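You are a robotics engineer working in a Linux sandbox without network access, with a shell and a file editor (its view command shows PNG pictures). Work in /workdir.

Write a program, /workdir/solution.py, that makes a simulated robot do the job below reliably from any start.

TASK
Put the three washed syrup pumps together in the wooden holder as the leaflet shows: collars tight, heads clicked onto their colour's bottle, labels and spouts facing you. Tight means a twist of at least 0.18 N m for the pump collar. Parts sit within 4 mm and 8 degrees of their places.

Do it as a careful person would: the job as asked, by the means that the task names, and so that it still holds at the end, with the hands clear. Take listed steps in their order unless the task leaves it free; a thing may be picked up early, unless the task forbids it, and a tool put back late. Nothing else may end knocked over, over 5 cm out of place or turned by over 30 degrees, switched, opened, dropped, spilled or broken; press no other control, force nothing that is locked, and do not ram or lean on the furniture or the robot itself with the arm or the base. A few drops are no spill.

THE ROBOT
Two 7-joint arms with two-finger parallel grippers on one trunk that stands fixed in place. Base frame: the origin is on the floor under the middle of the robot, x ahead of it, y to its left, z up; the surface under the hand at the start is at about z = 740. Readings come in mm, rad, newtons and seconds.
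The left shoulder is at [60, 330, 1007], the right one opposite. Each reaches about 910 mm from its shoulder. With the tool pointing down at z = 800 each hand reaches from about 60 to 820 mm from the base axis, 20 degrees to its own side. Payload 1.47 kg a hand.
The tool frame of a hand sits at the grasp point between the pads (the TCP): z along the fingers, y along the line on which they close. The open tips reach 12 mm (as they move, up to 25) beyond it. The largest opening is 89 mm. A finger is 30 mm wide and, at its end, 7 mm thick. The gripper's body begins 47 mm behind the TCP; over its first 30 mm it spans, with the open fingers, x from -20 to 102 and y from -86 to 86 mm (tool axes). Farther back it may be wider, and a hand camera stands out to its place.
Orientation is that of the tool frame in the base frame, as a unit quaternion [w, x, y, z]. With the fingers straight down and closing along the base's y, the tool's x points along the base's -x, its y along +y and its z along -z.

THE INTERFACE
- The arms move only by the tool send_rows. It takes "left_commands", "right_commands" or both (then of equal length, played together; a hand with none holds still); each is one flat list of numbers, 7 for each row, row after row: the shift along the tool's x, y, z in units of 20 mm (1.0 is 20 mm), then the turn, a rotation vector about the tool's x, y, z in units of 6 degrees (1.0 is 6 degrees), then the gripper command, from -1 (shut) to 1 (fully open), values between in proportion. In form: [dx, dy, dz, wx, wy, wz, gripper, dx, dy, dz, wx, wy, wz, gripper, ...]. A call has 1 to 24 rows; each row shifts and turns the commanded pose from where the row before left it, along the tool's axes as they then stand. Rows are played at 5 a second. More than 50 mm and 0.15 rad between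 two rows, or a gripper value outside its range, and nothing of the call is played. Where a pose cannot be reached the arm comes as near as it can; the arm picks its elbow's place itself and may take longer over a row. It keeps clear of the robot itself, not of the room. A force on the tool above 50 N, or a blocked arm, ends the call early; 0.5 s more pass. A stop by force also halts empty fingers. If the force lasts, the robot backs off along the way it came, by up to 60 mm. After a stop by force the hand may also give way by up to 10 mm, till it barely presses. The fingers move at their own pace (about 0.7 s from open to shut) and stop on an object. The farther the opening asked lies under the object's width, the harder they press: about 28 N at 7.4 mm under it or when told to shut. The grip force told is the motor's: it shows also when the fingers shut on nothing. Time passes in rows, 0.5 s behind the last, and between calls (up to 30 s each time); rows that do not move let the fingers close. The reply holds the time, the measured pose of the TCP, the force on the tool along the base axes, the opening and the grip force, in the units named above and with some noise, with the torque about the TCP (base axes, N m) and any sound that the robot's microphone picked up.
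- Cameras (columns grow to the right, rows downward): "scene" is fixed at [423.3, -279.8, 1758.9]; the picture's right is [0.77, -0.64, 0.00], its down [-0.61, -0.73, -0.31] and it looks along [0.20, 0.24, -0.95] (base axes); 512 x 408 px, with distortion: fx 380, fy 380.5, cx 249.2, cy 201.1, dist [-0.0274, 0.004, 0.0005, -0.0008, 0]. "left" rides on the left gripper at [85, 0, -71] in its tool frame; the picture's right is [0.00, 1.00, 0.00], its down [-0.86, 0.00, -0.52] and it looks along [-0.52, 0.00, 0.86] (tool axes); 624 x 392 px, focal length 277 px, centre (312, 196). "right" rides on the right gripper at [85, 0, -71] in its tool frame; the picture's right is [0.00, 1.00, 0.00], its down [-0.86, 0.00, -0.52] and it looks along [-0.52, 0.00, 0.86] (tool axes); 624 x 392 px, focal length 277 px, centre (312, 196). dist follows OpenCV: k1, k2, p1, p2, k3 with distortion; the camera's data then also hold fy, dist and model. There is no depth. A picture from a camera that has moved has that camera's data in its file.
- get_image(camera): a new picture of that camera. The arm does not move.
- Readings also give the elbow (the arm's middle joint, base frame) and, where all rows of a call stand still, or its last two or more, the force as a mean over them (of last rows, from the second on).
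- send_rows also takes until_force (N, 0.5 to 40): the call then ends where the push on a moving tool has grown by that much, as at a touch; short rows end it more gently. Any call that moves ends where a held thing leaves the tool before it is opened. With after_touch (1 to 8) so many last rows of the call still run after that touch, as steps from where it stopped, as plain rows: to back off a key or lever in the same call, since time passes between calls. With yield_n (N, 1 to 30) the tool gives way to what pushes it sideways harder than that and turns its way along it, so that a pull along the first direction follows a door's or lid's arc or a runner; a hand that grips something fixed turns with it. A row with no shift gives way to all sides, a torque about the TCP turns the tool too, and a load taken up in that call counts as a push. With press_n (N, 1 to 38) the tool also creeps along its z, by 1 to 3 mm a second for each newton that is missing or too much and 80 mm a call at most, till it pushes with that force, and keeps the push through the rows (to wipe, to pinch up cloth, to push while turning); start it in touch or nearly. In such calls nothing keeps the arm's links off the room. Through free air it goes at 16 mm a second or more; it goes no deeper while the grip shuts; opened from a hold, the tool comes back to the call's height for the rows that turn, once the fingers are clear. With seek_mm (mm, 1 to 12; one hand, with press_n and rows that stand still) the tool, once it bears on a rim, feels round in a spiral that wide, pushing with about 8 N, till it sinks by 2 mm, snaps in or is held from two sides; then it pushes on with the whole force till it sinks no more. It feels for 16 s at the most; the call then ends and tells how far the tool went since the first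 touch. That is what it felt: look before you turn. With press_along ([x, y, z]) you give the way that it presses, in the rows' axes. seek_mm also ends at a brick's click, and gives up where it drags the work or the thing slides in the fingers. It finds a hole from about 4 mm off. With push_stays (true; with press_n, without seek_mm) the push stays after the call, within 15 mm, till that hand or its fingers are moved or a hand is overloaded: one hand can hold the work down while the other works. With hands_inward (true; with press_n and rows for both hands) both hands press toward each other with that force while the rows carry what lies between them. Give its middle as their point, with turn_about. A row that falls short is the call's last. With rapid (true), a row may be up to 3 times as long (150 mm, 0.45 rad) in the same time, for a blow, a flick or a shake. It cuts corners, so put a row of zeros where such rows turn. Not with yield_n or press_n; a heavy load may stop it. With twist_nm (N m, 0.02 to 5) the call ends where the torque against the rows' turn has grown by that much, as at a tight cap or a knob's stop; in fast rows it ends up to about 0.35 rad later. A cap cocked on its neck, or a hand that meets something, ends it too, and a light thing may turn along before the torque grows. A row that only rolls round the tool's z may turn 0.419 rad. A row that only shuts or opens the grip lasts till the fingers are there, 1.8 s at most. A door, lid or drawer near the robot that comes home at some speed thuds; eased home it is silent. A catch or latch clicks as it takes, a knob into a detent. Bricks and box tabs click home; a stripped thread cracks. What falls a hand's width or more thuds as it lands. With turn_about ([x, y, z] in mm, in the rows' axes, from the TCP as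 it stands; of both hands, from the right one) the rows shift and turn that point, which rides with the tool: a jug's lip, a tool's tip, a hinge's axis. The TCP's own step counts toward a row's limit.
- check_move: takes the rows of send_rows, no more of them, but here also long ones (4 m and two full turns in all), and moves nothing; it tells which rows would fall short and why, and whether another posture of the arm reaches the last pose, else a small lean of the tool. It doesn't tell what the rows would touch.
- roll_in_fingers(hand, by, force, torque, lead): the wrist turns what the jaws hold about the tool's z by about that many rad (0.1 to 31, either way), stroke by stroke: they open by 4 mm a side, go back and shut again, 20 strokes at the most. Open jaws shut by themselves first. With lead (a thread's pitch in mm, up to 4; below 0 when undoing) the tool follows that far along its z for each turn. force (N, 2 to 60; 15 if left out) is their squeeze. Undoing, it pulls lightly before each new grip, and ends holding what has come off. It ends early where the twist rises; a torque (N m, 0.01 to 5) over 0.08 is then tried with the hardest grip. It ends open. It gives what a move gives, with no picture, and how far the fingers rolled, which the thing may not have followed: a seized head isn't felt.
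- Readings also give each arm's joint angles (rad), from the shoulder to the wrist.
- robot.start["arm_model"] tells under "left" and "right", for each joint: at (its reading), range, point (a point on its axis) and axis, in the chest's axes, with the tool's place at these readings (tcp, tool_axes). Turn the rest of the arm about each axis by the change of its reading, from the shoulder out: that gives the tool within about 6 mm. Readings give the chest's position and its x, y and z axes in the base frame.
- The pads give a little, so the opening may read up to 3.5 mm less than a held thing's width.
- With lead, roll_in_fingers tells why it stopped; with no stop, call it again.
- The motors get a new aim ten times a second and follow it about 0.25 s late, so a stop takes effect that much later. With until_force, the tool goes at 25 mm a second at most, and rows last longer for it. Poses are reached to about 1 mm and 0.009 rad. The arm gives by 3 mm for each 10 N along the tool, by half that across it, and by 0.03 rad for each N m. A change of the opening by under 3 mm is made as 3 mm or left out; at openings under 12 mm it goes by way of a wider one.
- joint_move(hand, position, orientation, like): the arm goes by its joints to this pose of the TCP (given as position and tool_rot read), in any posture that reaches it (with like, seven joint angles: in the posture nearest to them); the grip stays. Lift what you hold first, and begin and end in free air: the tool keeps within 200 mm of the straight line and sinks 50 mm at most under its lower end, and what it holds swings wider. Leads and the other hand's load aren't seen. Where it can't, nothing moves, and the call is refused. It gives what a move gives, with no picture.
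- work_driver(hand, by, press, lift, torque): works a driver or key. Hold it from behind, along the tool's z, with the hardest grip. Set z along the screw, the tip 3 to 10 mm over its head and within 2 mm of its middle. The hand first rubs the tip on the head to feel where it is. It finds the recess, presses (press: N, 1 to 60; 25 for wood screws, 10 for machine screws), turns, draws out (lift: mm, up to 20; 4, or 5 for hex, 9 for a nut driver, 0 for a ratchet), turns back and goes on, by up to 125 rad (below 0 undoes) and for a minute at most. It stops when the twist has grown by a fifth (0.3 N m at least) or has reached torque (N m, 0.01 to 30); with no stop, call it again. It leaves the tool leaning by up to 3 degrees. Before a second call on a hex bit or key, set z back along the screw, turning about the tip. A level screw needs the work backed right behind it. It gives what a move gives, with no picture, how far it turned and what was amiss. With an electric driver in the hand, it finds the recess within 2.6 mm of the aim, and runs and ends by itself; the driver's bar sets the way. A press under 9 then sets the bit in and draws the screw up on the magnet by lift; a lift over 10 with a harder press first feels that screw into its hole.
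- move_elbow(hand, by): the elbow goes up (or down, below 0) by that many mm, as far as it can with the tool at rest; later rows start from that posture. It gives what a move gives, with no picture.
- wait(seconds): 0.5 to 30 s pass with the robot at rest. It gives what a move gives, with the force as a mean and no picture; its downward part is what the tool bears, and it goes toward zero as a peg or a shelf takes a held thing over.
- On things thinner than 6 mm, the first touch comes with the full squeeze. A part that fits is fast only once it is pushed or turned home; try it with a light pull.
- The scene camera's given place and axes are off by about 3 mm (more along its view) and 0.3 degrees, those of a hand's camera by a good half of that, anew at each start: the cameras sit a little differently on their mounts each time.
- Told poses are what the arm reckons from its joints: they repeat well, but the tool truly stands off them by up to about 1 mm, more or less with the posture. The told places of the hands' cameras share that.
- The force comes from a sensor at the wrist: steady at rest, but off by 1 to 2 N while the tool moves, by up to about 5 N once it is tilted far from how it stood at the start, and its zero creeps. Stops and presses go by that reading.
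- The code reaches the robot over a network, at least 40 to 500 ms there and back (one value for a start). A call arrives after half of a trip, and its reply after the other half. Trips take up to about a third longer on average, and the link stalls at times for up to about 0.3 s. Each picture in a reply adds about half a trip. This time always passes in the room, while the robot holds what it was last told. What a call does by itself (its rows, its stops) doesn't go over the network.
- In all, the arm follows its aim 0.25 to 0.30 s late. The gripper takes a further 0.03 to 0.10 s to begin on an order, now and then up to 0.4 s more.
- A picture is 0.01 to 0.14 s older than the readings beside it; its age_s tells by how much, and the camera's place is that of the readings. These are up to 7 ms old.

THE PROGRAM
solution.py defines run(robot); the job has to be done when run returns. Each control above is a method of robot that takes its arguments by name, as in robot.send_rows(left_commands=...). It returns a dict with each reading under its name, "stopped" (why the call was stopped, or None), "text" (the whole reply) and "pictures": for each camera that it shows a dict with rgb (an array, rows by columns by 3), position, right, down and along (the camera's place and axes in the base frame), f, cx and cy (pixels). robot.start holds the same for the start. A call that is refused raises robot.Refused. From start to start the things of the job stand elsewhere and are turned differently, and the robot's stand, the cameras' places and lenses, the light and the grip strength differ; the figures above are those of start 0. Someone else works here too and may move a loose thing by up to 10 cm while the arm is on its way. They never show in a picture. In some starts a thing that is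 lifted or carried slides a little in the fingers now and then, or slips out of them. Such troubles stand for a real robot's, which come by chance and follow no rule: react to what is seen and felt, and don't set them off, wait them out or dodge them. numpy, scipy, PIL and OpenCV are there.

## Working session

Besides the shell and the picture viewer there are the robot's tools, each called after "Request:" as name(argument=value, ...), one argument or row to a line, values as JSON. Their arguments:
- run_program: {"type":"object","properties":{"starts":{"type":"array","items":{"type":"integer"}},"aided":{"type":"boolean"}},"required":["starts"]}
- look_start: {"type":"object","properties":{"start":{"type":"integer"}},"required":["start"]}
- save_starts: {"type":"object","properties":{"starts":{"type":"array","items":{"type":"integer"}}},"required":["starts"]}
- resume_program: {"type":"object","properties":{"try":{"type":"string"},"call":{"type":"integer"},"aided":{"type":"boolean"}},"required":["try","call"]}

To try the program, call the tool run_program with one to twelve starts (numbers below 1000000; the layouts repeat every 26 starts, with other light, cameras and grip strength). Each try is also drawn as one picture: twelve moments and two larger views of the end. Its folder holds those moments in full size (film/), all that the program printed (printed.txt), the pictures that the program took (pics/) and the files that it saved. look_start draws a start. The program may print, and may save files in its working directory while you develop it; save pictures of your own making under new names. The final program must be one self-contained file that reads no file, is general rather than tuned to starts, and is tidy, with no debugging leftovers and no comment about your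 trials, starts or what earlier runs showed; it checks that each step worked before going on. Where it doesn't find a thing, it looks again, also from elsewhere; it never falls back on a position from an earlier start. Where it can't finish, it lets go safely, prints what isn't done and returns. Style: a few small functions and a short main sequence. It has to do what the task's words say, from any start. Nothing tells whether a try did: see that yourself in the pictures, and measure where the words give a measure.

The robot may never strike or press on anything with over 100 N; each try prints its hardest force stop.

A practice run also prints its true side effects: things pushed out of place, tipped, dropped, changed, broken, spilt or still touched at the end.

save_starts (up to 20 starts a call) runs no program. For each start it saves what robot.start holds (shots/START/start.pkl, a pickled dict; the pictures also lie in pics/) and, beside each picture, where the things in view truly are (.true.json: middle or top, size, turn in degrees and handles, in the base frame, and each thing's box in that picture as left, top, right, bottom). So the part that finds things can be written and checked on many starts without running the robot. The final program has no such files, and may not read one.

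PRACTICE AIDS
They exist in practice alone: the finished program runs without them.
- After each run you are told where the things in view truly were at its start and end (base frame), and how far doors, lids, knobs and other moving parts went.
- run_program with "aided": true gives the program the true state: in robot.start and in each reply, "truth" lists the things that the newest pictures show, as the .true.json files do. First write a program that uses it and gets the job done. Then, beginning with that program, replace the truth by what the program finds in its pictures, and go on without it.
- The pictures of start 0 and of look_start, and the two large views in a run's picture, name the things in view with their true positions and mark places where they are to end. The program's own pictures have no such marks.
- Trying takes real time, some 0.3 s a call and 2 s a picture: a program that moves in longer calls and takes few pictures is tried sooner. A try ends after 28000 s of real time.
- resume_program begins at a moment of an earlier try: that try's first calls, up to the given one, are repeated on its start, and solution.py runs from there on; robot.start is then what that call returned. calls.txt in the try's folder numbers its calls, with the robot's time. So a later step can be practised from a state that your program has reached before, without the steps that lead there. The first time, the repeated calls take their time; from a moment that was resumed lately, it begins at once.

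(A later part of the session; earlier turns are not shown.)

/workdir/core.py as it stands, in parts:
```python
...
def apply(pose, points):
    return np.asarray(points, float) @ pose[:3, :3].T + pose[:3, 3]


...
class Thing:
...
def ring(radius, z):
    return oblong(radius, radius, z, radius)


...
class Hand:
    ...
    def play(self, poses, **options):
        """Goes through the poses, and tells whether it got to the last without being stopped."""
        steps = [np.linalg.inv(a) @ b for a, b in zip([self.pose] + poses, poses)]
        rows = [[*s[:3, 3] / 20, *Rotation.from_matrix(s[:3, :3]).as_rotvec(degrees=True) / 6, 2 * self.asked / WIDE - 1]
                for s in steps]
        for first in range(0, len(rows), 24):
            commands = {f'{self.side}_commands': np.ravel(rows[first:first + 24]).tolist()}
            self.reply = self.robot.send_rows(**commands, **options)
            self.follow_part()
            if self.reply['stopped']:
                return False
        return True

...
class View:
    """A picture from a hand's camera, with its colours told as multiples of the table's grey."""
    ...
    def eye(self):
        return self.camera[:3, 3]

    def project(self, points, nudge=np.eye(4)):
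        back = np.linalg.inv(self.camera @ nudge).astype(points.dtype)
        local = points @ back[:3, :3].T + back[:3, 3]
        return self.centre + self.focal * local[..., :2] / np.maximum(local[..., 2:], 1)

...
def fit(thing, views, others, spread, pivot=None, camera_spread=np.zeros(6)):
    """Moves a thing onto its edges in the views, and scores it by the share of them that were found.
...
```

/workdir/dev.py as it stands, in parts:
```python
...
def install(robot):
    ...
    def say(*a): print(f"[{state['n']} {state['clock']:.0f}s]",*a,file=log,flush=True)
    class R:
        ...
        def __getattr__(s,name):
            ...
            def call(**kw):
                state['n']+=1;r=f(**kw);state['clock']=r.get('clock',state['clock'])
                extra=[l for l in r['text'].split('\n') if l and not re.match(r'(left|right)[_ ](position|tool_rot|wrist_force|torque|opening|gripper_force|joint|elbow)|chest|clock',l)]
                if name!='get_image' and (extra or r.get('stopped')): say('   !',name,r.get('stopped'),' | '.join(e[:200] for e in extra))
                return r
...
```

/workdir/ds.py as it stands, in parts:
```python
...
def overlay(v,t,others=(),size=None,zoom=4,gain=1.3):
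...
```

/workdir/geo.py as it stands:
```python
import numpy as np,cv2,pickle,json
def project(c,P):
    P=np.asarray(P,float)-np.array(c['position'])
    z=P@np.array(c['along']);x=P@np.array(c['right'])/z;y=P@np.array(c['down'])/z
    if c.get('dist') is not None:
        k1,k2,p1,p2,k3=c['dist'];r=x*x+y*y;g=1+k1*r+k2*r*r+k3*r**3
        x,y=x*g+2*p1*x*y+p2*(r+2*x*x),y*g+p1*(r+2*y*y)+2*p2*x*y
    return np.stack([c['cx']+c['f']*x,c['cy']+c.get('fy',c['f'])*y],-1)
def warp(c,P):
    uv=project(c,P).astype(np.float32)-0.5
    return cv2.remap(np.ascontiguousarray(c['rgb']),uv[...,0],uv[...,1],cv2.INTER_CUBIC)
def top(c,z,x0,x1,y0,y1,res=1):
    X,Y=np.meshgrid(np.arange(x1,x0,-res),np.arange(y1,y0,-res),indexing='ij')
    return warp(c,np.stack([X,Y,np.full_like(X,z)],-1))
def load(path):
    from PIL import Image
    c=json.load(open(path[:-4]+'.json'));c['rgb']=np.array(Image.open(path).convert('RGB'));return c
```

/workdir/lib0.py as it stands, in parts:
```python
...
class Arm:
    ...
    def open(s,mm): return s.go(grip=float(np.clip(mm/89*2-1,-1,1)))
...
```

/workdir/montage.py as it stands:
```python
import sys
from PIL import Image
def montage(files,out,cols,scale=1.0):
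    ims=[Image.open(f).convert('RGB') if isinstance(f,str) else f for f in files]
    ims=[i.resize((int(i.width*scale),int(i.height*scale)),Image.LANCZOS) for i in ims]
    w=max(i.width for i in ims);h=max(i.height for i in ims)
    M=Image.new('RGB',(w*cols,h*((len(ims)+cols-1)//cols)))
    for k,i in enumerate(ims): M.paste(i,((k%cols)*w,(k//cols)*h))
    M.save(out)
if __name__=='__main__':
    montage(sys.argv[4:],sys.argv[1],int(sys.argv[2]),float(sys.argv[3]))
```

```bash
cd /workdir; cut -c1-190 runs/015_start302/log.txt | grep -v "open \|see_again" | sed 's/send_rows//; s/the tool touched something.*/touch/' | head -150
```

```text
[0 0s] survey
[35 56s]   fit#1 survey holder 0.99 top [ 551.4 -200.3  740. ] d [-0.4  1.1  0. ] r [0. 0. 0.] tilt 0.0 yaw -0 cam [-0.   0.1 -1.7]
[35 56s]   fit#2 survey holder 0.93 top [ 551.4 -200.3  740. ] d [0. 0. 0.] r [0. 0. 0.] tilt 0.0 yaw -0 cam [-0.4 -3.3 -1.7]
[35 56s] mount bottle:green@[ 411.6 -177.1  739.7] green
[35 56s] find_label bottle:green@[ 411.6 -177.1  739.7]
[35 56s] take bottle:green@[ 411.6 -177.1  739.7] grip(right,w49,o69,c3)
[42 80s]   feel [ 410.5 -177.1  832.6] err [ 0.2  0.9 -0.1] F [ 0.3 -0.4  0. ] op 68.8 [16.  0.  0.]
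[43 81s]    !  None left_mean force: [-0.16, 0.06, -0.18] | right_mean force: [0.32, -0.19, 0.09]
[44 82s] insert green
[46 86s]   fit#5 see_held bottle 0.70 top [ 550.6 -324.8 1020.9] d [ 0.3  0.5 -1.1] r [ 0.2 -0.2  0.2] tilt 0.3 yaw 180
[52 94s]   feel [ 551.  -290.   863.3] err [ 0.5  0.6 -0.3] F [ 0.1 -0.4 -0.8] op 50.3 [90. -0.  0.]
[53 96s]   feel [ 551.  -290.   835.8] err [0.2 0.1 1.2] F [-0.6  0.1  2. ] op 50.3 [90.  0. -0.]
[54 98s]    !  None left_mean force: [0.0, -0.07, -0.03] | right_mean force: [-0.07, -0.01, 0.39]
[54 98s] inspect bottle:green@[ 551.4 -290.1  745.2]
[56 99s]   fit#6 inspect bottle 0.93 top [ 551.6 -290.5  870.5] d [ 0.5 -0.3  0.5] r [0.6 0.  0.4] tilt 0.7 yaw -180
[56 99s] mount bottle:red@[633.  -59.1 740.7] red
[56 99s] find_label bottle:red@[633.  -59.1 740.7]
[56 99s] take bottle:red@[633.  -59.1 740.7] grip(right,w49,o69,c3)
[65 113s]   feel [632.6 -59.9 833.6] err [ 0.7 -0.4 -0.2] F [ 0.  -0.5  0. ] op 68.8 [17.  0.  0.]
[66 114s]    !  None left_mean force: [-0.15, 0.24, -0.02] | right_mean force: [0.05, -0.42, 0.0]
[67 116s] insert red
[69 119s]   fit#9 see_held bottle 0.72 top [ 551.1 -234.  1021.3] d [ 1.1  1.1 -0.2] r [ 0.4 -0.4  0.2] tilt 0.7 yaw 179
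[73 125s]   feel [ 551.3 -200.4  864.2] err [ 0.1  0.1 -0.2] F [-0.7 -0.1  0. ] op 50.7 [90.  1. -0.]
[74 128s]   feel [ 551.3 -200.4  836.7] err [-0.1  0.6  1.4] F [-1.2 -0.2  2.1] op 50.7 [90.  1. -0.]
[75 128s]    !  None left_mean force: [-0.54, 0.06, 0.13] | right_mean force: [-0.17, -0.17, 0.37]
[75 128s] inspect bottle:red@[ 551.5 -199.7  745.4]
[77 130s]   fit#10 inspect bottle 0.89 top [ 551.6 -200.7  870.5] d [ 0.3 -1.   0.5] r [0.8 0.  0.4] tilt 0.8 yaw 180
[77 130s] mount bottle:yellow@[ 749.7 -127.5  739.4] yellow
[77 130s] find_label bottle:yellow@[ 749.7 -127.5  739.4]
[77 130s] relay bottle:yellow@[ 749.7 -127.5  739.4] [ 551.8 -110.3  744. ]
[77 130s] take bottle:yellow@[ 749.7 -127.5  739.4] grip(right,w49,o69,c9)
[86 145s]   feel [ 747.5 -127.2  835.1] err [ 0.6 -0.1 -0.2] F [ 0.1 -0.1 -0.1] op 68.8 [-30.  20.   0.]
[87 147s]    !  None left_mean force: [-0.33, -0.02, 0.19] | right_mean force: [-0.05, -0.16, -0.13]
[88 148s] set_down right [ 405.  -125.3  740. ]
[90 152s]   fit#13 see_held bottle 0.62 top [ 404.3 -125.1 1019.7] d [-0.3  1.5 -0.1] r [ 0.5 -0.1  0. ] tilt 0.2 yaw 31
[92 156s]    !  stopped in row 8 (right hand): the force on the tool changed by as much as was asked; the commanded pose now lies on the row's line, as far along as the tool got sto
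[92 156s]   feel [ 404.3 -125.4  831.3] err [0.3 0.4 4.6] F [0.3 0.4 0.1] op 50.0 [30. 20.  0.]
[93 157s]    !  None left_mean force: [-0.28, -0.06, -0.05] | right_mean force: [0.11, 0.08, -0.01]
[93 157s] find_label bottle:yellow@[ 405.4 -124.7  740. ]
[93 157s] take bottle:yellow@[ 405.4 -124.7  740. ] grip(right,w49,o69,c5)
[99 167s]   feel [ 405.5 -124.5  833. ] err [ 0.4  0.5 -1.1] F [ 0.3 -0.5  0.2] op 68.8 [-59.  -0.   0.]
[100 169s]    !  None left_mean force: [-0.49, 0.2, 0.11] | right_mean force: [-0.19, -0.49, 0.21]
[101 170s] insert yellow
[103 175s]   fit#16 see_held bottle 0.79 top [ 551.1 -145.1 1021. ] d [-0.3  0.3 -0.8] r [ 0.2 -0.3 -0.2] tilt 0.5 yaw 180
[109 183s]   feel [ 551.7 -110.   862.6] err [0.2 0.9 0.5] F [-0.1 -0.3 -0.3] op 50.0 [89.  1. -0.]
[110 186s]   feel [ 551.7 -110.   835.1] err [-0.2 -0.1  1.3] F [-0.4 -0.2  1.5] op 50.0 [90.  0. -0.]
[111 187s]    !  None left_mean force: [-0.17, 0.19, -0.19] | right_mean force: [-0.13, -0.28, 0.14]
[111 187s] inspect bottle:yellow@[ 551.6 -110.6  745.3]
[113 188s]   fit#17 inspect bottle 0.86 top [ 552.  -111.2  870.6] d [ 0.4 -0.8  0.6] r [ 0.8 -0.1  0.4] tilt 0.8 yaw -180
[113 188s] mount barrel:None@[ 739.  -305.4  753.7] yellow
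[113 188s] take barrel:None@[ 739.  -305.4  753.7] grip(right,w27,o47,c8)
[118 197s]   feel [ 736.6 -308.5  897.9] err [ 0.3 -0.2 -0. ] F [ 0.1 -0.5  0.1] op 47.4 [59. 20. -0.]
[119 199s]    !  None left_mean force: [-0.18, 0.29, -0.18] | right_mean force: [-0.17, -0.52, 1.0]
[120 200s] insert yellow
[122 203s]   fit#19 see_held barrel 0.77 top [ 518.  -122.9 1021.4] d [-0.3  0.8  0.1] r [-0.4 -0.1 -0.1] tilt 0.5 yaw -40
[122 203s]   fit#20 see_in_pump bottle 0.85 top [ 552.1 -111.1  870.5] d [ 0.1  0.1 -0. ] r [-0.  0.  0.] tilt 0.8 yaw -180
[128 210s]   feel [ 549.7 -111.  1011.3] err [ 0.2 -0.4 -0.3] F [ 0.1 -0.3 -0.1] op 26.3 [20. 20.  0.]
[130 219s]   feel [ 549.7 -111.   904.3] err [ 1.1  0.2 -0.3] F [ 0.1 -0.7  0. ] op 26.3 [19. 20.  0.]
[131 220s]    !  None left_mean force: [-0.52, 0.05, 0.07] | right_mean force: [0.18, -0.69, 0.14]
[131 220s] inspect barrel:None@[ 553.4 -111.1  758.7]
[133 221s]   fit#21 inspect barrel 0.93 top [ 552.2 -111.3  880. ] d [-1.  -0.4  1. ] r [ 0.   0.1 -0. ] tilt 0.1 yaw -41
[133 221s] mount barrel:None@[ 728.2 -354.5  753.5] red
[133 221s] take barrel:None@[ 728.2 -354.5  753.5] grip(right,w27,o47,c8)
[139 231s]   feel [ 725.2 -357.1  897.8] err [ 0.1 -0.3 -0.4] F [-0.1 -0.4  0.3] op 47.7 [59. 20. -0.]
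[140 232s]    !  None left_mean force: [-0.39, -0.07, -0.25] | right_mean force: [-0.52, -0.1, 2.0]
[141 233s] insert red
[143 236s]   fit#23 see_held barrel 0.74 top [ 520.  -212.3 1023.9] d [ 0.3  0.1 -0.1] r [-0.3  0.1 -0.1] tilt 0.4 yaw -41
[143 236s]   fit#24 see_in_pump bottle 0.82 top [ 551.6 -200.9  870.5] d [-0.  -0.2  0. ] r [ 0. -0. -0.] tilt 0.8 yaw 180
[149 243s]   feel [ 549.1 -201.2 1011.9] err [-0.4 -0.1 -0.3] F [-0.4 -0.6  0. ] op 26.3 [20. 20. -0.]
[151 252s]   feel [ 549.1 -201.2  904.9] err [ 0.9 -0.3 -0.5] F [-0.3 -0.3  0. ] op 26.3 [20. 20. -0.]
[152 253s]    !  None left_mean force: [-0.23, 0.27, -0.4] | right_mean force: [-0.19, -0.37, -0.11]
[152 253s] inspect barrel:None@[ 553.3 -201.4  758.5]
[154 254s]   fit#25 inspect barrel 0.93 top [ 551.7 -202.   879.9] d [-0.9 -0.8  0.9] r [0.1 0.3 0.1] tilt 0.1 yaw -40
[154 254s] mount barrel:None@[ 717.4 -404.5  753.3] green
[154 254s] take barrel:None@[ 717.4 -404.5  753.3] grip(right,w27,o47,c3)
[159 262s]   feel [ 713.8 -402.9  897. ] err [ 0.2 -0.8  0.2] F [-0.3 -0.6  0.1] op 46.2 [-16.  10.   0.]
[160 264s]    !  None left_mean force: [-0.49, -0.14, -0.04] | right_mean force: [-0.21, -0.35, 0.24]
[161 265s] insert green
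[163 268s]   fit#27 see_held barrel 0.79 top [ 515.3 -293.9 1021.4] d [-0.7  0.9  0.4] r [-0.4 -0.2 -0.1] tilt 0.3 yaw 20
[163 268s]   fit#28 see_in_pump bottle 0.73 top [ 551.8 -290.4  870.5] d [ 0.2  0.1 -0. ] r [-0.  0.  0.] tilt 0.7 yaw -180
[169 275s]   feel [ 551.8 -290.1 1010.3] err [-0.2  0.   0.9] F [ 0.3 -0.5  0.4] op 27.4 [ 5. 10.  1.]
[171 283s]   feel [ 551.8 -290.1  903.3] err [0.6 0.7 1.6] F [-0.1 -0.4  0.2] op 27.4 [ 4. 10.  0.]
[172 284s]    !  None left_mean force: [-0.26, 0.03, 0.05] | right_mean force: [-0.09, -0.42, 0.12]
[172 284s] inspect barrel:None@[ 553.  -290.9  760.6]
[174 286s]   fit#29 inspect barrel 0.82 top [ 551.2 -290.8  879.3] d [-1.3 -0.9  0.3] r [ 0.5 -0.6  0. ] tilt 0.8 yaw 19
[174 286s] mount piston:None@[ 614.8 -493.2  743.9] yellow
[174 286s] take piston:None@[ 614.8 -493.2  743.9] grip(right,w10,o30,c1)
[180 296s]   feel [ 615.9 -494.5  802.8] err [ 0.2 -0.2 -0.5] F [ 0.  -0.3  0.2] op 30.0 [-52.   1.  -0.]
[181 297s]    !  None left_mean force: [-0.18, 0.25, -0.04] | right_mean force: [0.08, -0.37, 0.42]
[182 299s] insert yellow
[184 302s]   fit#32 see_held piston 0.51 top [ 520.1 -124.9  966. ] d [ 0.3  0.2 -3.8] r [-0.2 -2.6 -0. ] tilt 3.0 yaw 160
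[184 302s]   fit#33 see_in_pump barrel 0.84 top [ 552.6 -110.3  879.7] d [ 0.4  1.  -0.2] r [-0.1 -0.1 -0. ] tilt 0.2 yaw -41
[189 308s]   feel [ 552.9 -110.   929.8] err [-0.7 -0.2 -0.4] F [-0.3 -0.6  0.1] op 9.6 [25.  3.  0.]
[190 311s]   feel [ 552.9 -110.   906.8] err [-0.3  0.3  1.2] F [ 0.  -0.8  2.2] op 9.6 [25.  3.  0.]
[191 312s]    !  None left_mean force: [-0.57, -0.06, -0.36] | right_mean force: [0.21, -0.64, 0.85]
[191 312s] inspect piston:None@[ 552.6 -110.1  853.2]
[193 313s]   fit#34 inspect piston 0.58 top [ 553.2 -110.2  914. ] d [ 0.9 -0.2  1. ] r [-0.4  0.4  0.1] tilt 0.5 yaw 160
[193 313s] mount piston:None@[ 620.8 -444.3  743.9] red
[193 313s] take piston:None@[ 620.8 -444.3  743.9] grip(right,w10,o30,c4)
[202 329s]   feel [ 618.8 -444.5  802.8] err [-0.   0.7 -0.3] F [ 0.4 -0.5  0.2] op 30.3 [-126.    0.    0.]
[203 330s]    !  None left_mean force: [-0.4, -0.15, -0.4] | right_mean force: [0.18, -0.48, 0.19]
[204 332s] insert red
[206 337s]   fit#37 see_held piston 0.48 top [ 516.2 -207.3  995.9] d [0.2 0.1 0. ] r [-0.3 -3.6 -0. ] tilt 3.9 yaw -140
[206 337s]   fit#38 see_in_pump barrel 0.83 top [ 552.5 -200.5  879.8] d [ 0.8  1.5 -0.1] r [-0.3  0.1 -0. ] tilt 0.2 yaw -40
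[212 345s]   feel [ 552.1 -200.9  933.7] err [ 0.9  0.  -0.7] F [ 0.  -0.5  0.1] op 10.0 [10.  0. -0.]
[213 347s]   feel [ 552.1 -200.9  910.7] err [-0.4 -0.3 -0.1] F [ 0.  -0.6  0.1] op 10.0 [10.  0. -0.]
[214 348s]    !  None left_mean force: [-0.51, -0.3, -0.31] | right_mean force: [-0.07, -0.57, 0.25]
[214 348s] inspect piston:None@[ 552.1 -200.8  851.9]
[216 349s]   fit#39 inspect piston 0.69 top [ 552.3 -201.8  914. ] d [ 0.3 -1.1  1. ] r [ 0.3 -0.2  0. ] tilt 0.4 yaw -140
[216 349s] mount piston:None@[ 626.4 -394.6  743.9] green
[216 349s] take piston:None@[ 626.4 -394.6  743.9] grip(right,w10,o30,c5)
[222 360s]   feel [ 625.3 -393.4  804.3] err [0.9 0.8 0. ] F [ 0.  -0.5  0.1] op 29.6 [-66.  13.   0.]
[223 361s]    !  None left_mean force: [-0.31, -0.3, -0.19] | right_mean force: [-0.14, -0.27, 0.25]
[224 362s] insert green
[226 366s]   fit#42 see_held piston 0.36 top [ 517.1 -296.9  997.2] d [ 0.2  0.  -0.8] r [ 0.1 -4.6  0. ] tilt 4.8 yaw 160
[226 366s]   fit#43 see_in_pump barrel 0.82 top [ 551.7 -290.4  879.4] d [0.5 0.3 0.1] r [-0.1  0.2 -0. ] tilt 0.6 yaw 19
[232 374s]    !  stopped in row 5 (right hand): the force on the tool changed by as much as was asked; the commanded pose now lies on the row's line, as far along as the tool got st
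[232 374s]   feel [ 550.4 -290.5  935.2] err [0.4 0.  3.3] F [-0.3 -0.3  0.9] op 10.0 [10. 10.  1.]
[235 376s]   fit#44 see_held piston 0.39 top [ 516.1 -295.8  996.1] d [ 0.5 -0.  -0.8] r [-0.1 -5.3 -0. ] tilt 5.4 yaw 159
[235 376s]   fit#45 see_in_pump barrel 0.86 top [ 551.6 -290.1  879.5] d [-0.2  0.3  0.1] r [-0.1  0.1 -0. ] tilt 0.5 yaw 19
[240 382s]   feel [ 550.2 -290.2  935.2] err [0.8 0.2 2.9] F [0.2 0.1 4.1] op 10.0 [ 9. 10. -0.]
[246 389s]   feel [ 551.1 -290.2  935.2] err [-0.5 -0.1 -0.3] F [-0.5 -0.8  0.5] op 10.0 [ 9. 10.  0.]
[247 391s]   feel [ 551.1 -290.2  912.2] err [ 0.5  0.3 -0.3] F [-0.1 -0.6  0.3] op 10.0 [10. 10.  0.]
[248 392s]    !  None left_mean force: [-0.53, -0.12, 0.03] | right_mean force: [-0.13, -0.54, 0.41]
[248 392s] inspect piston:None@[ 552.8 -289.7  851.7]
[250 394s]   fit#46 inspect piston 0.44 top [ 556.7 -289.1  910.7] d [ 3.7  0.6 -2.3] r [-0.7  2.1  0. ] tilt 2.3 yaw 160
[250 394s] mount collar:None@[448.  215.5 739.9] yellow
[250 394s] take collar:None@[448.  215.5 739.9] grip(right,w35.5,o55.5,c3)
[259 409s]   feel [447.4 215.6 768.6] err [0.1 0.  0.1] F [ 0.  -0.3  0.4] op 55.5 [59. -0. -0.]
[260 411s]    !  None left_mean force: [-0.54, 0.04, -0.16] | right_mean force: [-0.18, -0.57, 0.14]
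[261 412s] insert yellow
[263 416s]   fit#49 see_held collar 0.83 top [ 518.4 -122.6  958.4] d [ 0.1  0.5 -0. ] r [-0.1  0.3 -0. ] tilt 0.5 yaw -40
[263 416s]   fit#50 see_in_pump piston 0.63 top [ 553.7 -110.2  914. ] d [ 0.6 -0.   0. ] r [ 0.3  0.4 -0. ] tilt 0.4 yaw 160
[269 423s]   feel [ 553.3 -110.   913.4] err [ 0.7 -0.2 -0.3] F [-0.5 -0.3  0.1] op 35.9 [20. -1.  1.]
[270 424s]   feel [ 552.2 -110.   911.4] err [-0.2 -0.7  0.4] F [-0.2 -0.6  0.1] op 35.9 [19. -1.  1.]
[271 426s]   feel [ 552.2 -110.   891.9] err [-0.5  0.5  0.6] F [-0.7 -1.   2.3] op 35.9 [20. -1.  0.]
[272 427s]    !  None left_mean force: [-0.29, -0.23, -0.3] | right_mean force: [-0.2, -0.66, 0.76]
[272 427s] tighten yellow
[276 495s]    ! roll_in_fingers None left_mean force: [-0.27, -0.3, 0.01] | right_mean force: [0.21, -0.25, 0.37] | fingers rolled: 18.5 | strokes: 7
[277 516s]    ! roll_in_fingers the twist at the wrist rose to the torque asked for left_mean force: [-0.4, 0.43, -0.07] | right_mean force: [-0.07, -0.28, 0.5] | fingers rolled: 0.349 | str
[277 516s] inspect collar:None@[ 552.2 -109.8  864.1]
[279 518s]   fit#51 inspect collar 0.87 top [ 552.4 -110.3  883.6] d [ 0.4 -0.5  2.1] r [ 0.7  1.7 -0.1] tilt 1.6 yaw -40
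[279 518s] mount collar:None@[411.2  60.4 740.2] red
[279 518s] take collar:None@[411.2  60.4 740.2] grip(right,w35.5,o55.5,c0)
[286 528s]   feel [411.1  60.5 769. ] err [-0.7  0.1  0.1] F [ 0.1 -0.5  0.4] op 55.9 [44. -0.  0.]
[287 529s]    !  None left_mean force: [-0.12, 0.28, -0.01] | right_mean force: [0.07, -0.7, 0.58]
[288 530s] insert red
[290 534s]   fit#54 see_held collar 0.82 top [ 519.2 -216.3  957. ] d [-0.5  0.4  0.4] r [-0.   0.3  0. ] tilt 0.5 yaw -21
[290 534s]   fit#55 see_in_pump piston 0.66 top [ 551.9 -201.6  914. ] d [-0.4  0.2 -0. ] r [-0.9 -0.4  0. ] tilt 0.9 yaw -140
[296 541s]   feel [ 551.6 -201.2  913.7] err [-0.  -0.1 -0.6] F [ 0.  -0.2  0.2] op 35.5 [25. -0. -0.]
```

```bash
cd /workdir; python - <<'E'
s=open('dev.py').read()
s=s.replace("(position|tool_rot|","(mean|position|tool_rot|").replace("say('   !',name,r.get('stopped'),' | '.join(e[:200] for e in extra))","say('   !',str(r.get('stopped'))[:60] if 'changed by as much' not in str(r.get('stopped')) else 'touch',' | '.join(e[:160] for e in extra if not e.startswith('stopped')))")
open('dev.py','w').write(s)
E
cat > show.py <<'E'
import sys,glob,pickle
from ds import *
from core import *
import montage
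def load(run,k):
    d=glob.glob(f'/workdir/runs/{run}*')[-1] if '/' not in run else run
    f=pickle.load(open(f'{d}/fit{k:03d}.pkl','rb'));V=[];files=sorted(glob.glob(f'{d}/pics/*.png'))
    for n,side,cam,tool,op in f['views']:
        c=geo.load([x for x in files if x.endswith(f'/{n:03d}_{side}.png')][0]);v=View(c,tool,op,np.eye(4));v.camera=cam;V.append(v)
    return f,V,[Thing(k,p) for k,p in f['others']]
if __name__=='__main__':
    ims=[]
    for a in sys.argv[1:]:
        if '_' in a: run=a;continue
        f,V,O=load(run,int(a.rstrip('brw')));t=Thing(f['kind'],f['before' if 'b' in a else 'after'],None,f['score'])
        if 'r' in a: t.pose=f['before'];fit(t,V,O,f['spread'],f['pivot'])
        ims.append(overlay(V[-1],t,O,**(dict(size=300,zoom=1) if 'w' in a else {})) or Image.new('RGB',(300,300)))
    montage.montage(ims,'/workdir/v/a.png',min(5,len(ims)))
E
python show.py 015_start302 31 32 37 42 34 39 46 50 49 51; grep -v "None left_mean force: [^|]*|[^|]*$\|see_again\|stopped in row" runs/015_start302/log.txt | tail -42 | head -28| cut -c1-150
```

```text
[319 660s]   feel [404.1 200.2 765.6] err [ 0.9 -0.2  4.3] F [-0.4  0.3  0.2] op 35.9 [-21.  10.  -0.]
[320 661s]   open 55.5 -> 55.9 [405.  200.  769.8] F [-0.4  0.1  0. ]
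[320 661s] take collar:None@[405.9 199.4 740. ] grip(right,w35.5,o55.5,c0)
[328 677s]   feel [404.1 200.7 768.8] err [ 0.5  0.7 -0.4] F [-0.1  0.   0.6] op 55.9 [54. -0. -1.]
[329 678s]   open 0 -> 34.8 [404.7 201.5 768.7] F [0.  0.1 0.6]
[330 680s] insert green
[333 685s]   fit#62 see_held collar 0.84 top [ 517.  -299.8  958.5] d [0.1 0.4 0.1] r [ 0.   0.4 -0. ] tilt 0.7 yaw -60
[333 685s]   fit#63 see_in_pump piston 0.47 top [ 557.2 -288.5  910.7] d [ 0.5  0.6 -0. ] r [ 0.4  0.9 -0. ] tilt 3.1 yaw 160
[339 693s]   feel [ 557.5 -288.3  913.2] err [1.  0.3 4.1] F [-0.3 -0.5  1.5] op 34.8 [14. -1. -0.]
[342 695s]   fit#64 see_held collar 0.84 top [ 517.1 -298.8  958.9] d [0.  0.6 0.2] r [-0.1  0.  -0. ] tilt 0.1 yaw -60
[342 695s]   fit#65 see_in_pump piston 0.49 top [ 556.8 -288.6  910.7] d [ 0.1  0.5 -0. ] r [-0.8  0.1  0. ] tilt 2.7 yaw 160
[348 703s]   feel [ 557.4 -288.1  913.4] err [0.8 0.1 3.8] F [-0.1 -0.3  0.9] op 34.8 [14. -1. -0.]
[354 710s]   feel [ 558.3 -288.1  913.4] err [0.2 0.  3.9] F [ 0.  -0.3  1.1] op 34.8 [15. -1. -0.]
[360 716s]   feel [ 556.5 -288.1  913.4] err [0.9 0.5 3.9] F [-0.1 -0.2  0.7] op 34.8 [14. -1. -0.]
[364 721s]   feel [ 557.4 -287.2  913.4] err [ 0.  -0.4  4. ] F [-0.5 -0.6  1.3] op 34.8 [14. -0. -1.]
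[370 728s]   feel [ 557.4 -289.   913.4] err [0.7 0.1 3.9] F [-0.1 -0.5  1.3] op 34.8 [14. -0. -0.]
[376 735s]   feel [ 558.7 -286.8  913.4] err [ 0.7 -0.5  3.8] F [0.  0.4 0.9] op 34.8 [14. -1. -0.]
[382 742s]   feel [ 556.1 -289.4  913.4] err [1.2 0.1 3.8] F [-0.4 -0.4  5. ] op 34.8 [15. -0. -0.]
[388 748s]   feel [ 558.7 -289.4  913.4] err [ 0.4 -0.5  3.8] F [-0.4 -0.4  1.1] op 34.8 [14. -1.  0.]
[394 755s]   feel [ 556.1 -286.8  913.4] err [ 0.9 -0.3  3.5] F [ 0.  -0.1  4.3] op 34.8 [15. -1. -0.]
[395 756s] TROUBLE the collar would not go in
[395 756s] Traceback (most recent call last):
  File "/workdir/dev.py", line 70, in run
    try: core.run(r)
         ~~~~~~~~^^^
  File "/workdir/core.py", line 1023, in run
    mount(bench, part, colour)
    ~~~~~^^^^^^^^^^^^^^^^^^^^^Traceback (most recent call last):
  File "/workdir/show.py", line 15, in <module>
    f,V,O=load(run,int(a.rstrip('brw')));t=Thing(f['kind'],f['before' if 'b' in a else 'after'],None,f['score'])
          ~~~~^^^^^^^^^^^^^^^^^^^^^^^^^^
  File "/workdir/show.py", line 9, in load
    c=geo.load([x for x in files if x.endswith(f'/{n:03d}_{side}.png')][0]);v=View(c,tool,op,np.eye(4));v.camera=cam;V.append(v)
               ~~~~~~~~~~~~~~~~~~~~~~~~~~~~~~~~~~~~~~~~~~~~~~~~~~~~~~~~^^^
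IndexError: list index out of range
```

View /workdir/v/a.png

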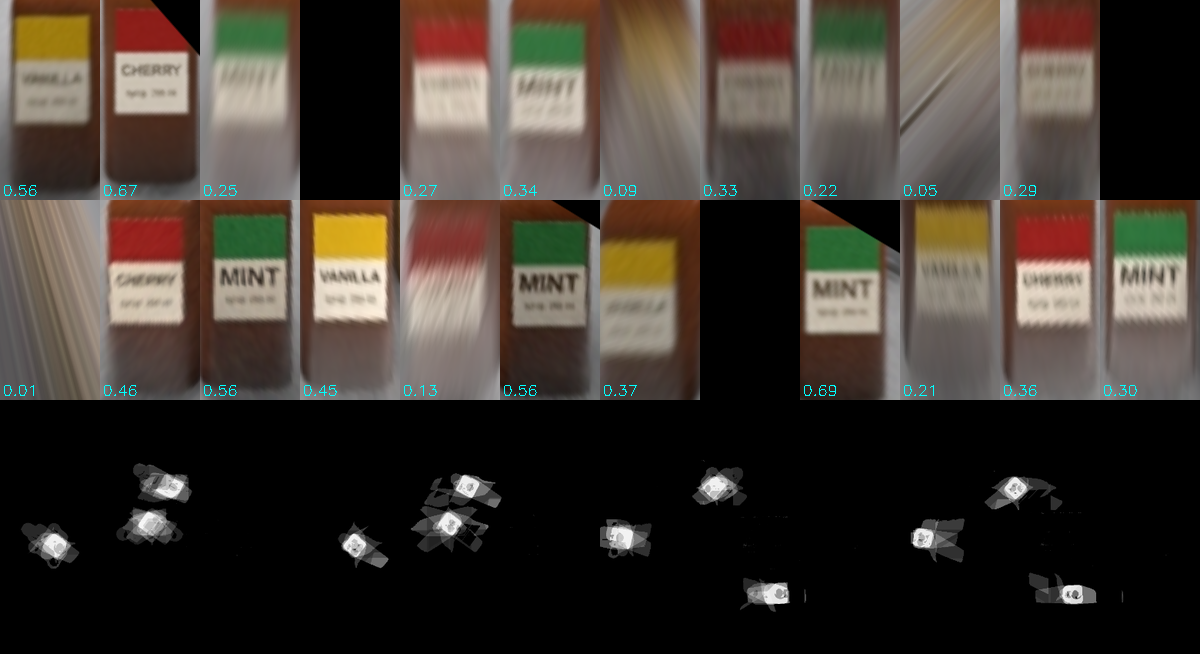

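```bash
cd /workdir; ls runs/015_start302/pics/*.png | sed -n '40,48p' | xargs -n1 basename | tr '\n' ' '; sed -n '176,186p' runs/015_start302/calls.txt | cut -c1-80; python -c "
import pickle;print([v[:2] for v in pickle.load(open('runs/015_start302/fit031.pkl','rb'))['views']])"; ls runs/015_start302/pics | wc -l; tail -1 runs/015_start302/log.txt
```

```text
182_right.png 185_right.png 192_right.png 204_right.png 207_right.png 209_right.png 215_right.png 225_right.png 227_right.png 176 291.0 s get_image
177 292.4 s send_rows
178 292.5 s get_image
179 293.7 s send_rows
180 296.2 s send_rows
181 297.4 s send_rows
182 298.7 s send_rows
183 302.4 s send_rows
184 302.5 s get_image
185 303.9 s send_rows
186 304.9 s send_rows
[(176, 'right'), (178, 'right')]
142
[395 756s] END real 879
```

```bash
cd /workdir; for d in runs/014_*; do stat -c '%y' $d/calls.txt | cut -c12-19; done | sort | tr '\n' ' '; echo; for d in runs/014_*; do stat -c '%w' $d | cut -c12-19; done | sort | tr '\n' ' '
python - <<'E'
s=open('show.py').read()
s=s.replace("""c=geo.load([x for x in files if x.endswith(f'/{n:03d}_{side}.png')][0]);""","""c=geo.load(min([x for x in files if x.endswith(f'_{side}.png') and abs(int(x.split('/')[-1].split('_')[0])-n)<40],key=lambda x:np.linalg.norm(json.load(open(x[:-3]+'json'))['position']-apply(tool,M[:3,3]))+0.02*abs(int(x.split('/')[-1].split('_')[0])-n)));""")
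open('show.py','w').write(s)
E
python show.py 015_start302 31 32 37 42 34 39 46 50 49 51
```

```text
00:00:00 00:00:00 00:00:00 00:00:00 00:00:00 00:00:00 00:00:00 00:00:00 00:00:00 00:00:00 00:00:00 00:00:00 
03:40:24 03:40:28 03:40:28 03:40:28 03:40:43 03:40:46 03:40:47 03:40:48 03:41:00 03:41:04 03:41:05 03:41:06 
```

View /workdir/v/a.png

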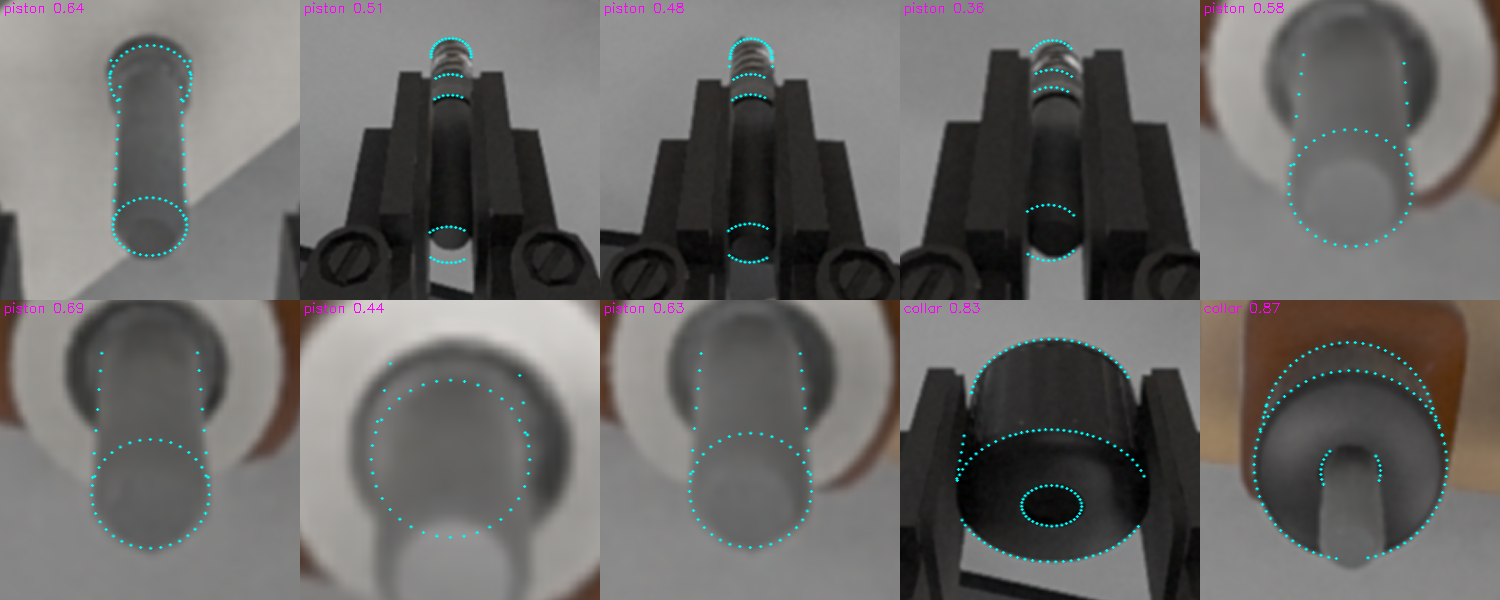

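```bash
cd /workdir; python - <<'E'
from show import *
ims=[]
for k in (32,37,42,31,41,46):
    f,V,O=load('015_start302',k);v=V[-1]
    uv=v.project(apply(f['before'],[(0,0,0 if k in(32,37,42) else 20),(0,0,64)]));c=uv.mean(0);h=np.ptp(uv,axis=0).max()/2+24
    z=520/(2*h);A=np.array([[z,0,-(c[0]-h/2)*z],[0,z,-(c[1]-h)*z]])
    im=cv2.warpAffine(np.float32(v.pic['rgb']) if hasattr(v,'pic') else v.rgb,A,(260,520),flags=cv2.INTER_CUBIC)
    im=np.uint8(np.clip(np.clip(im,0,None)**0.6*170,0,255))
    t=Thing('piston',f['before'])
    for zz in(0,19,27.6,64):
        p=v.project(apply(t.pose,ring(4.8 if zz>30 else 6,zz)))
        for q in p[::3]: cv2.circle(im,tuple(np.int32(A@[*q,1])),1,(0,255,255),-1)
    ims.append(Image.fromarray(im))
montage.montage(ims,'v/a.png',6)
E
```

```text
(no output)
```

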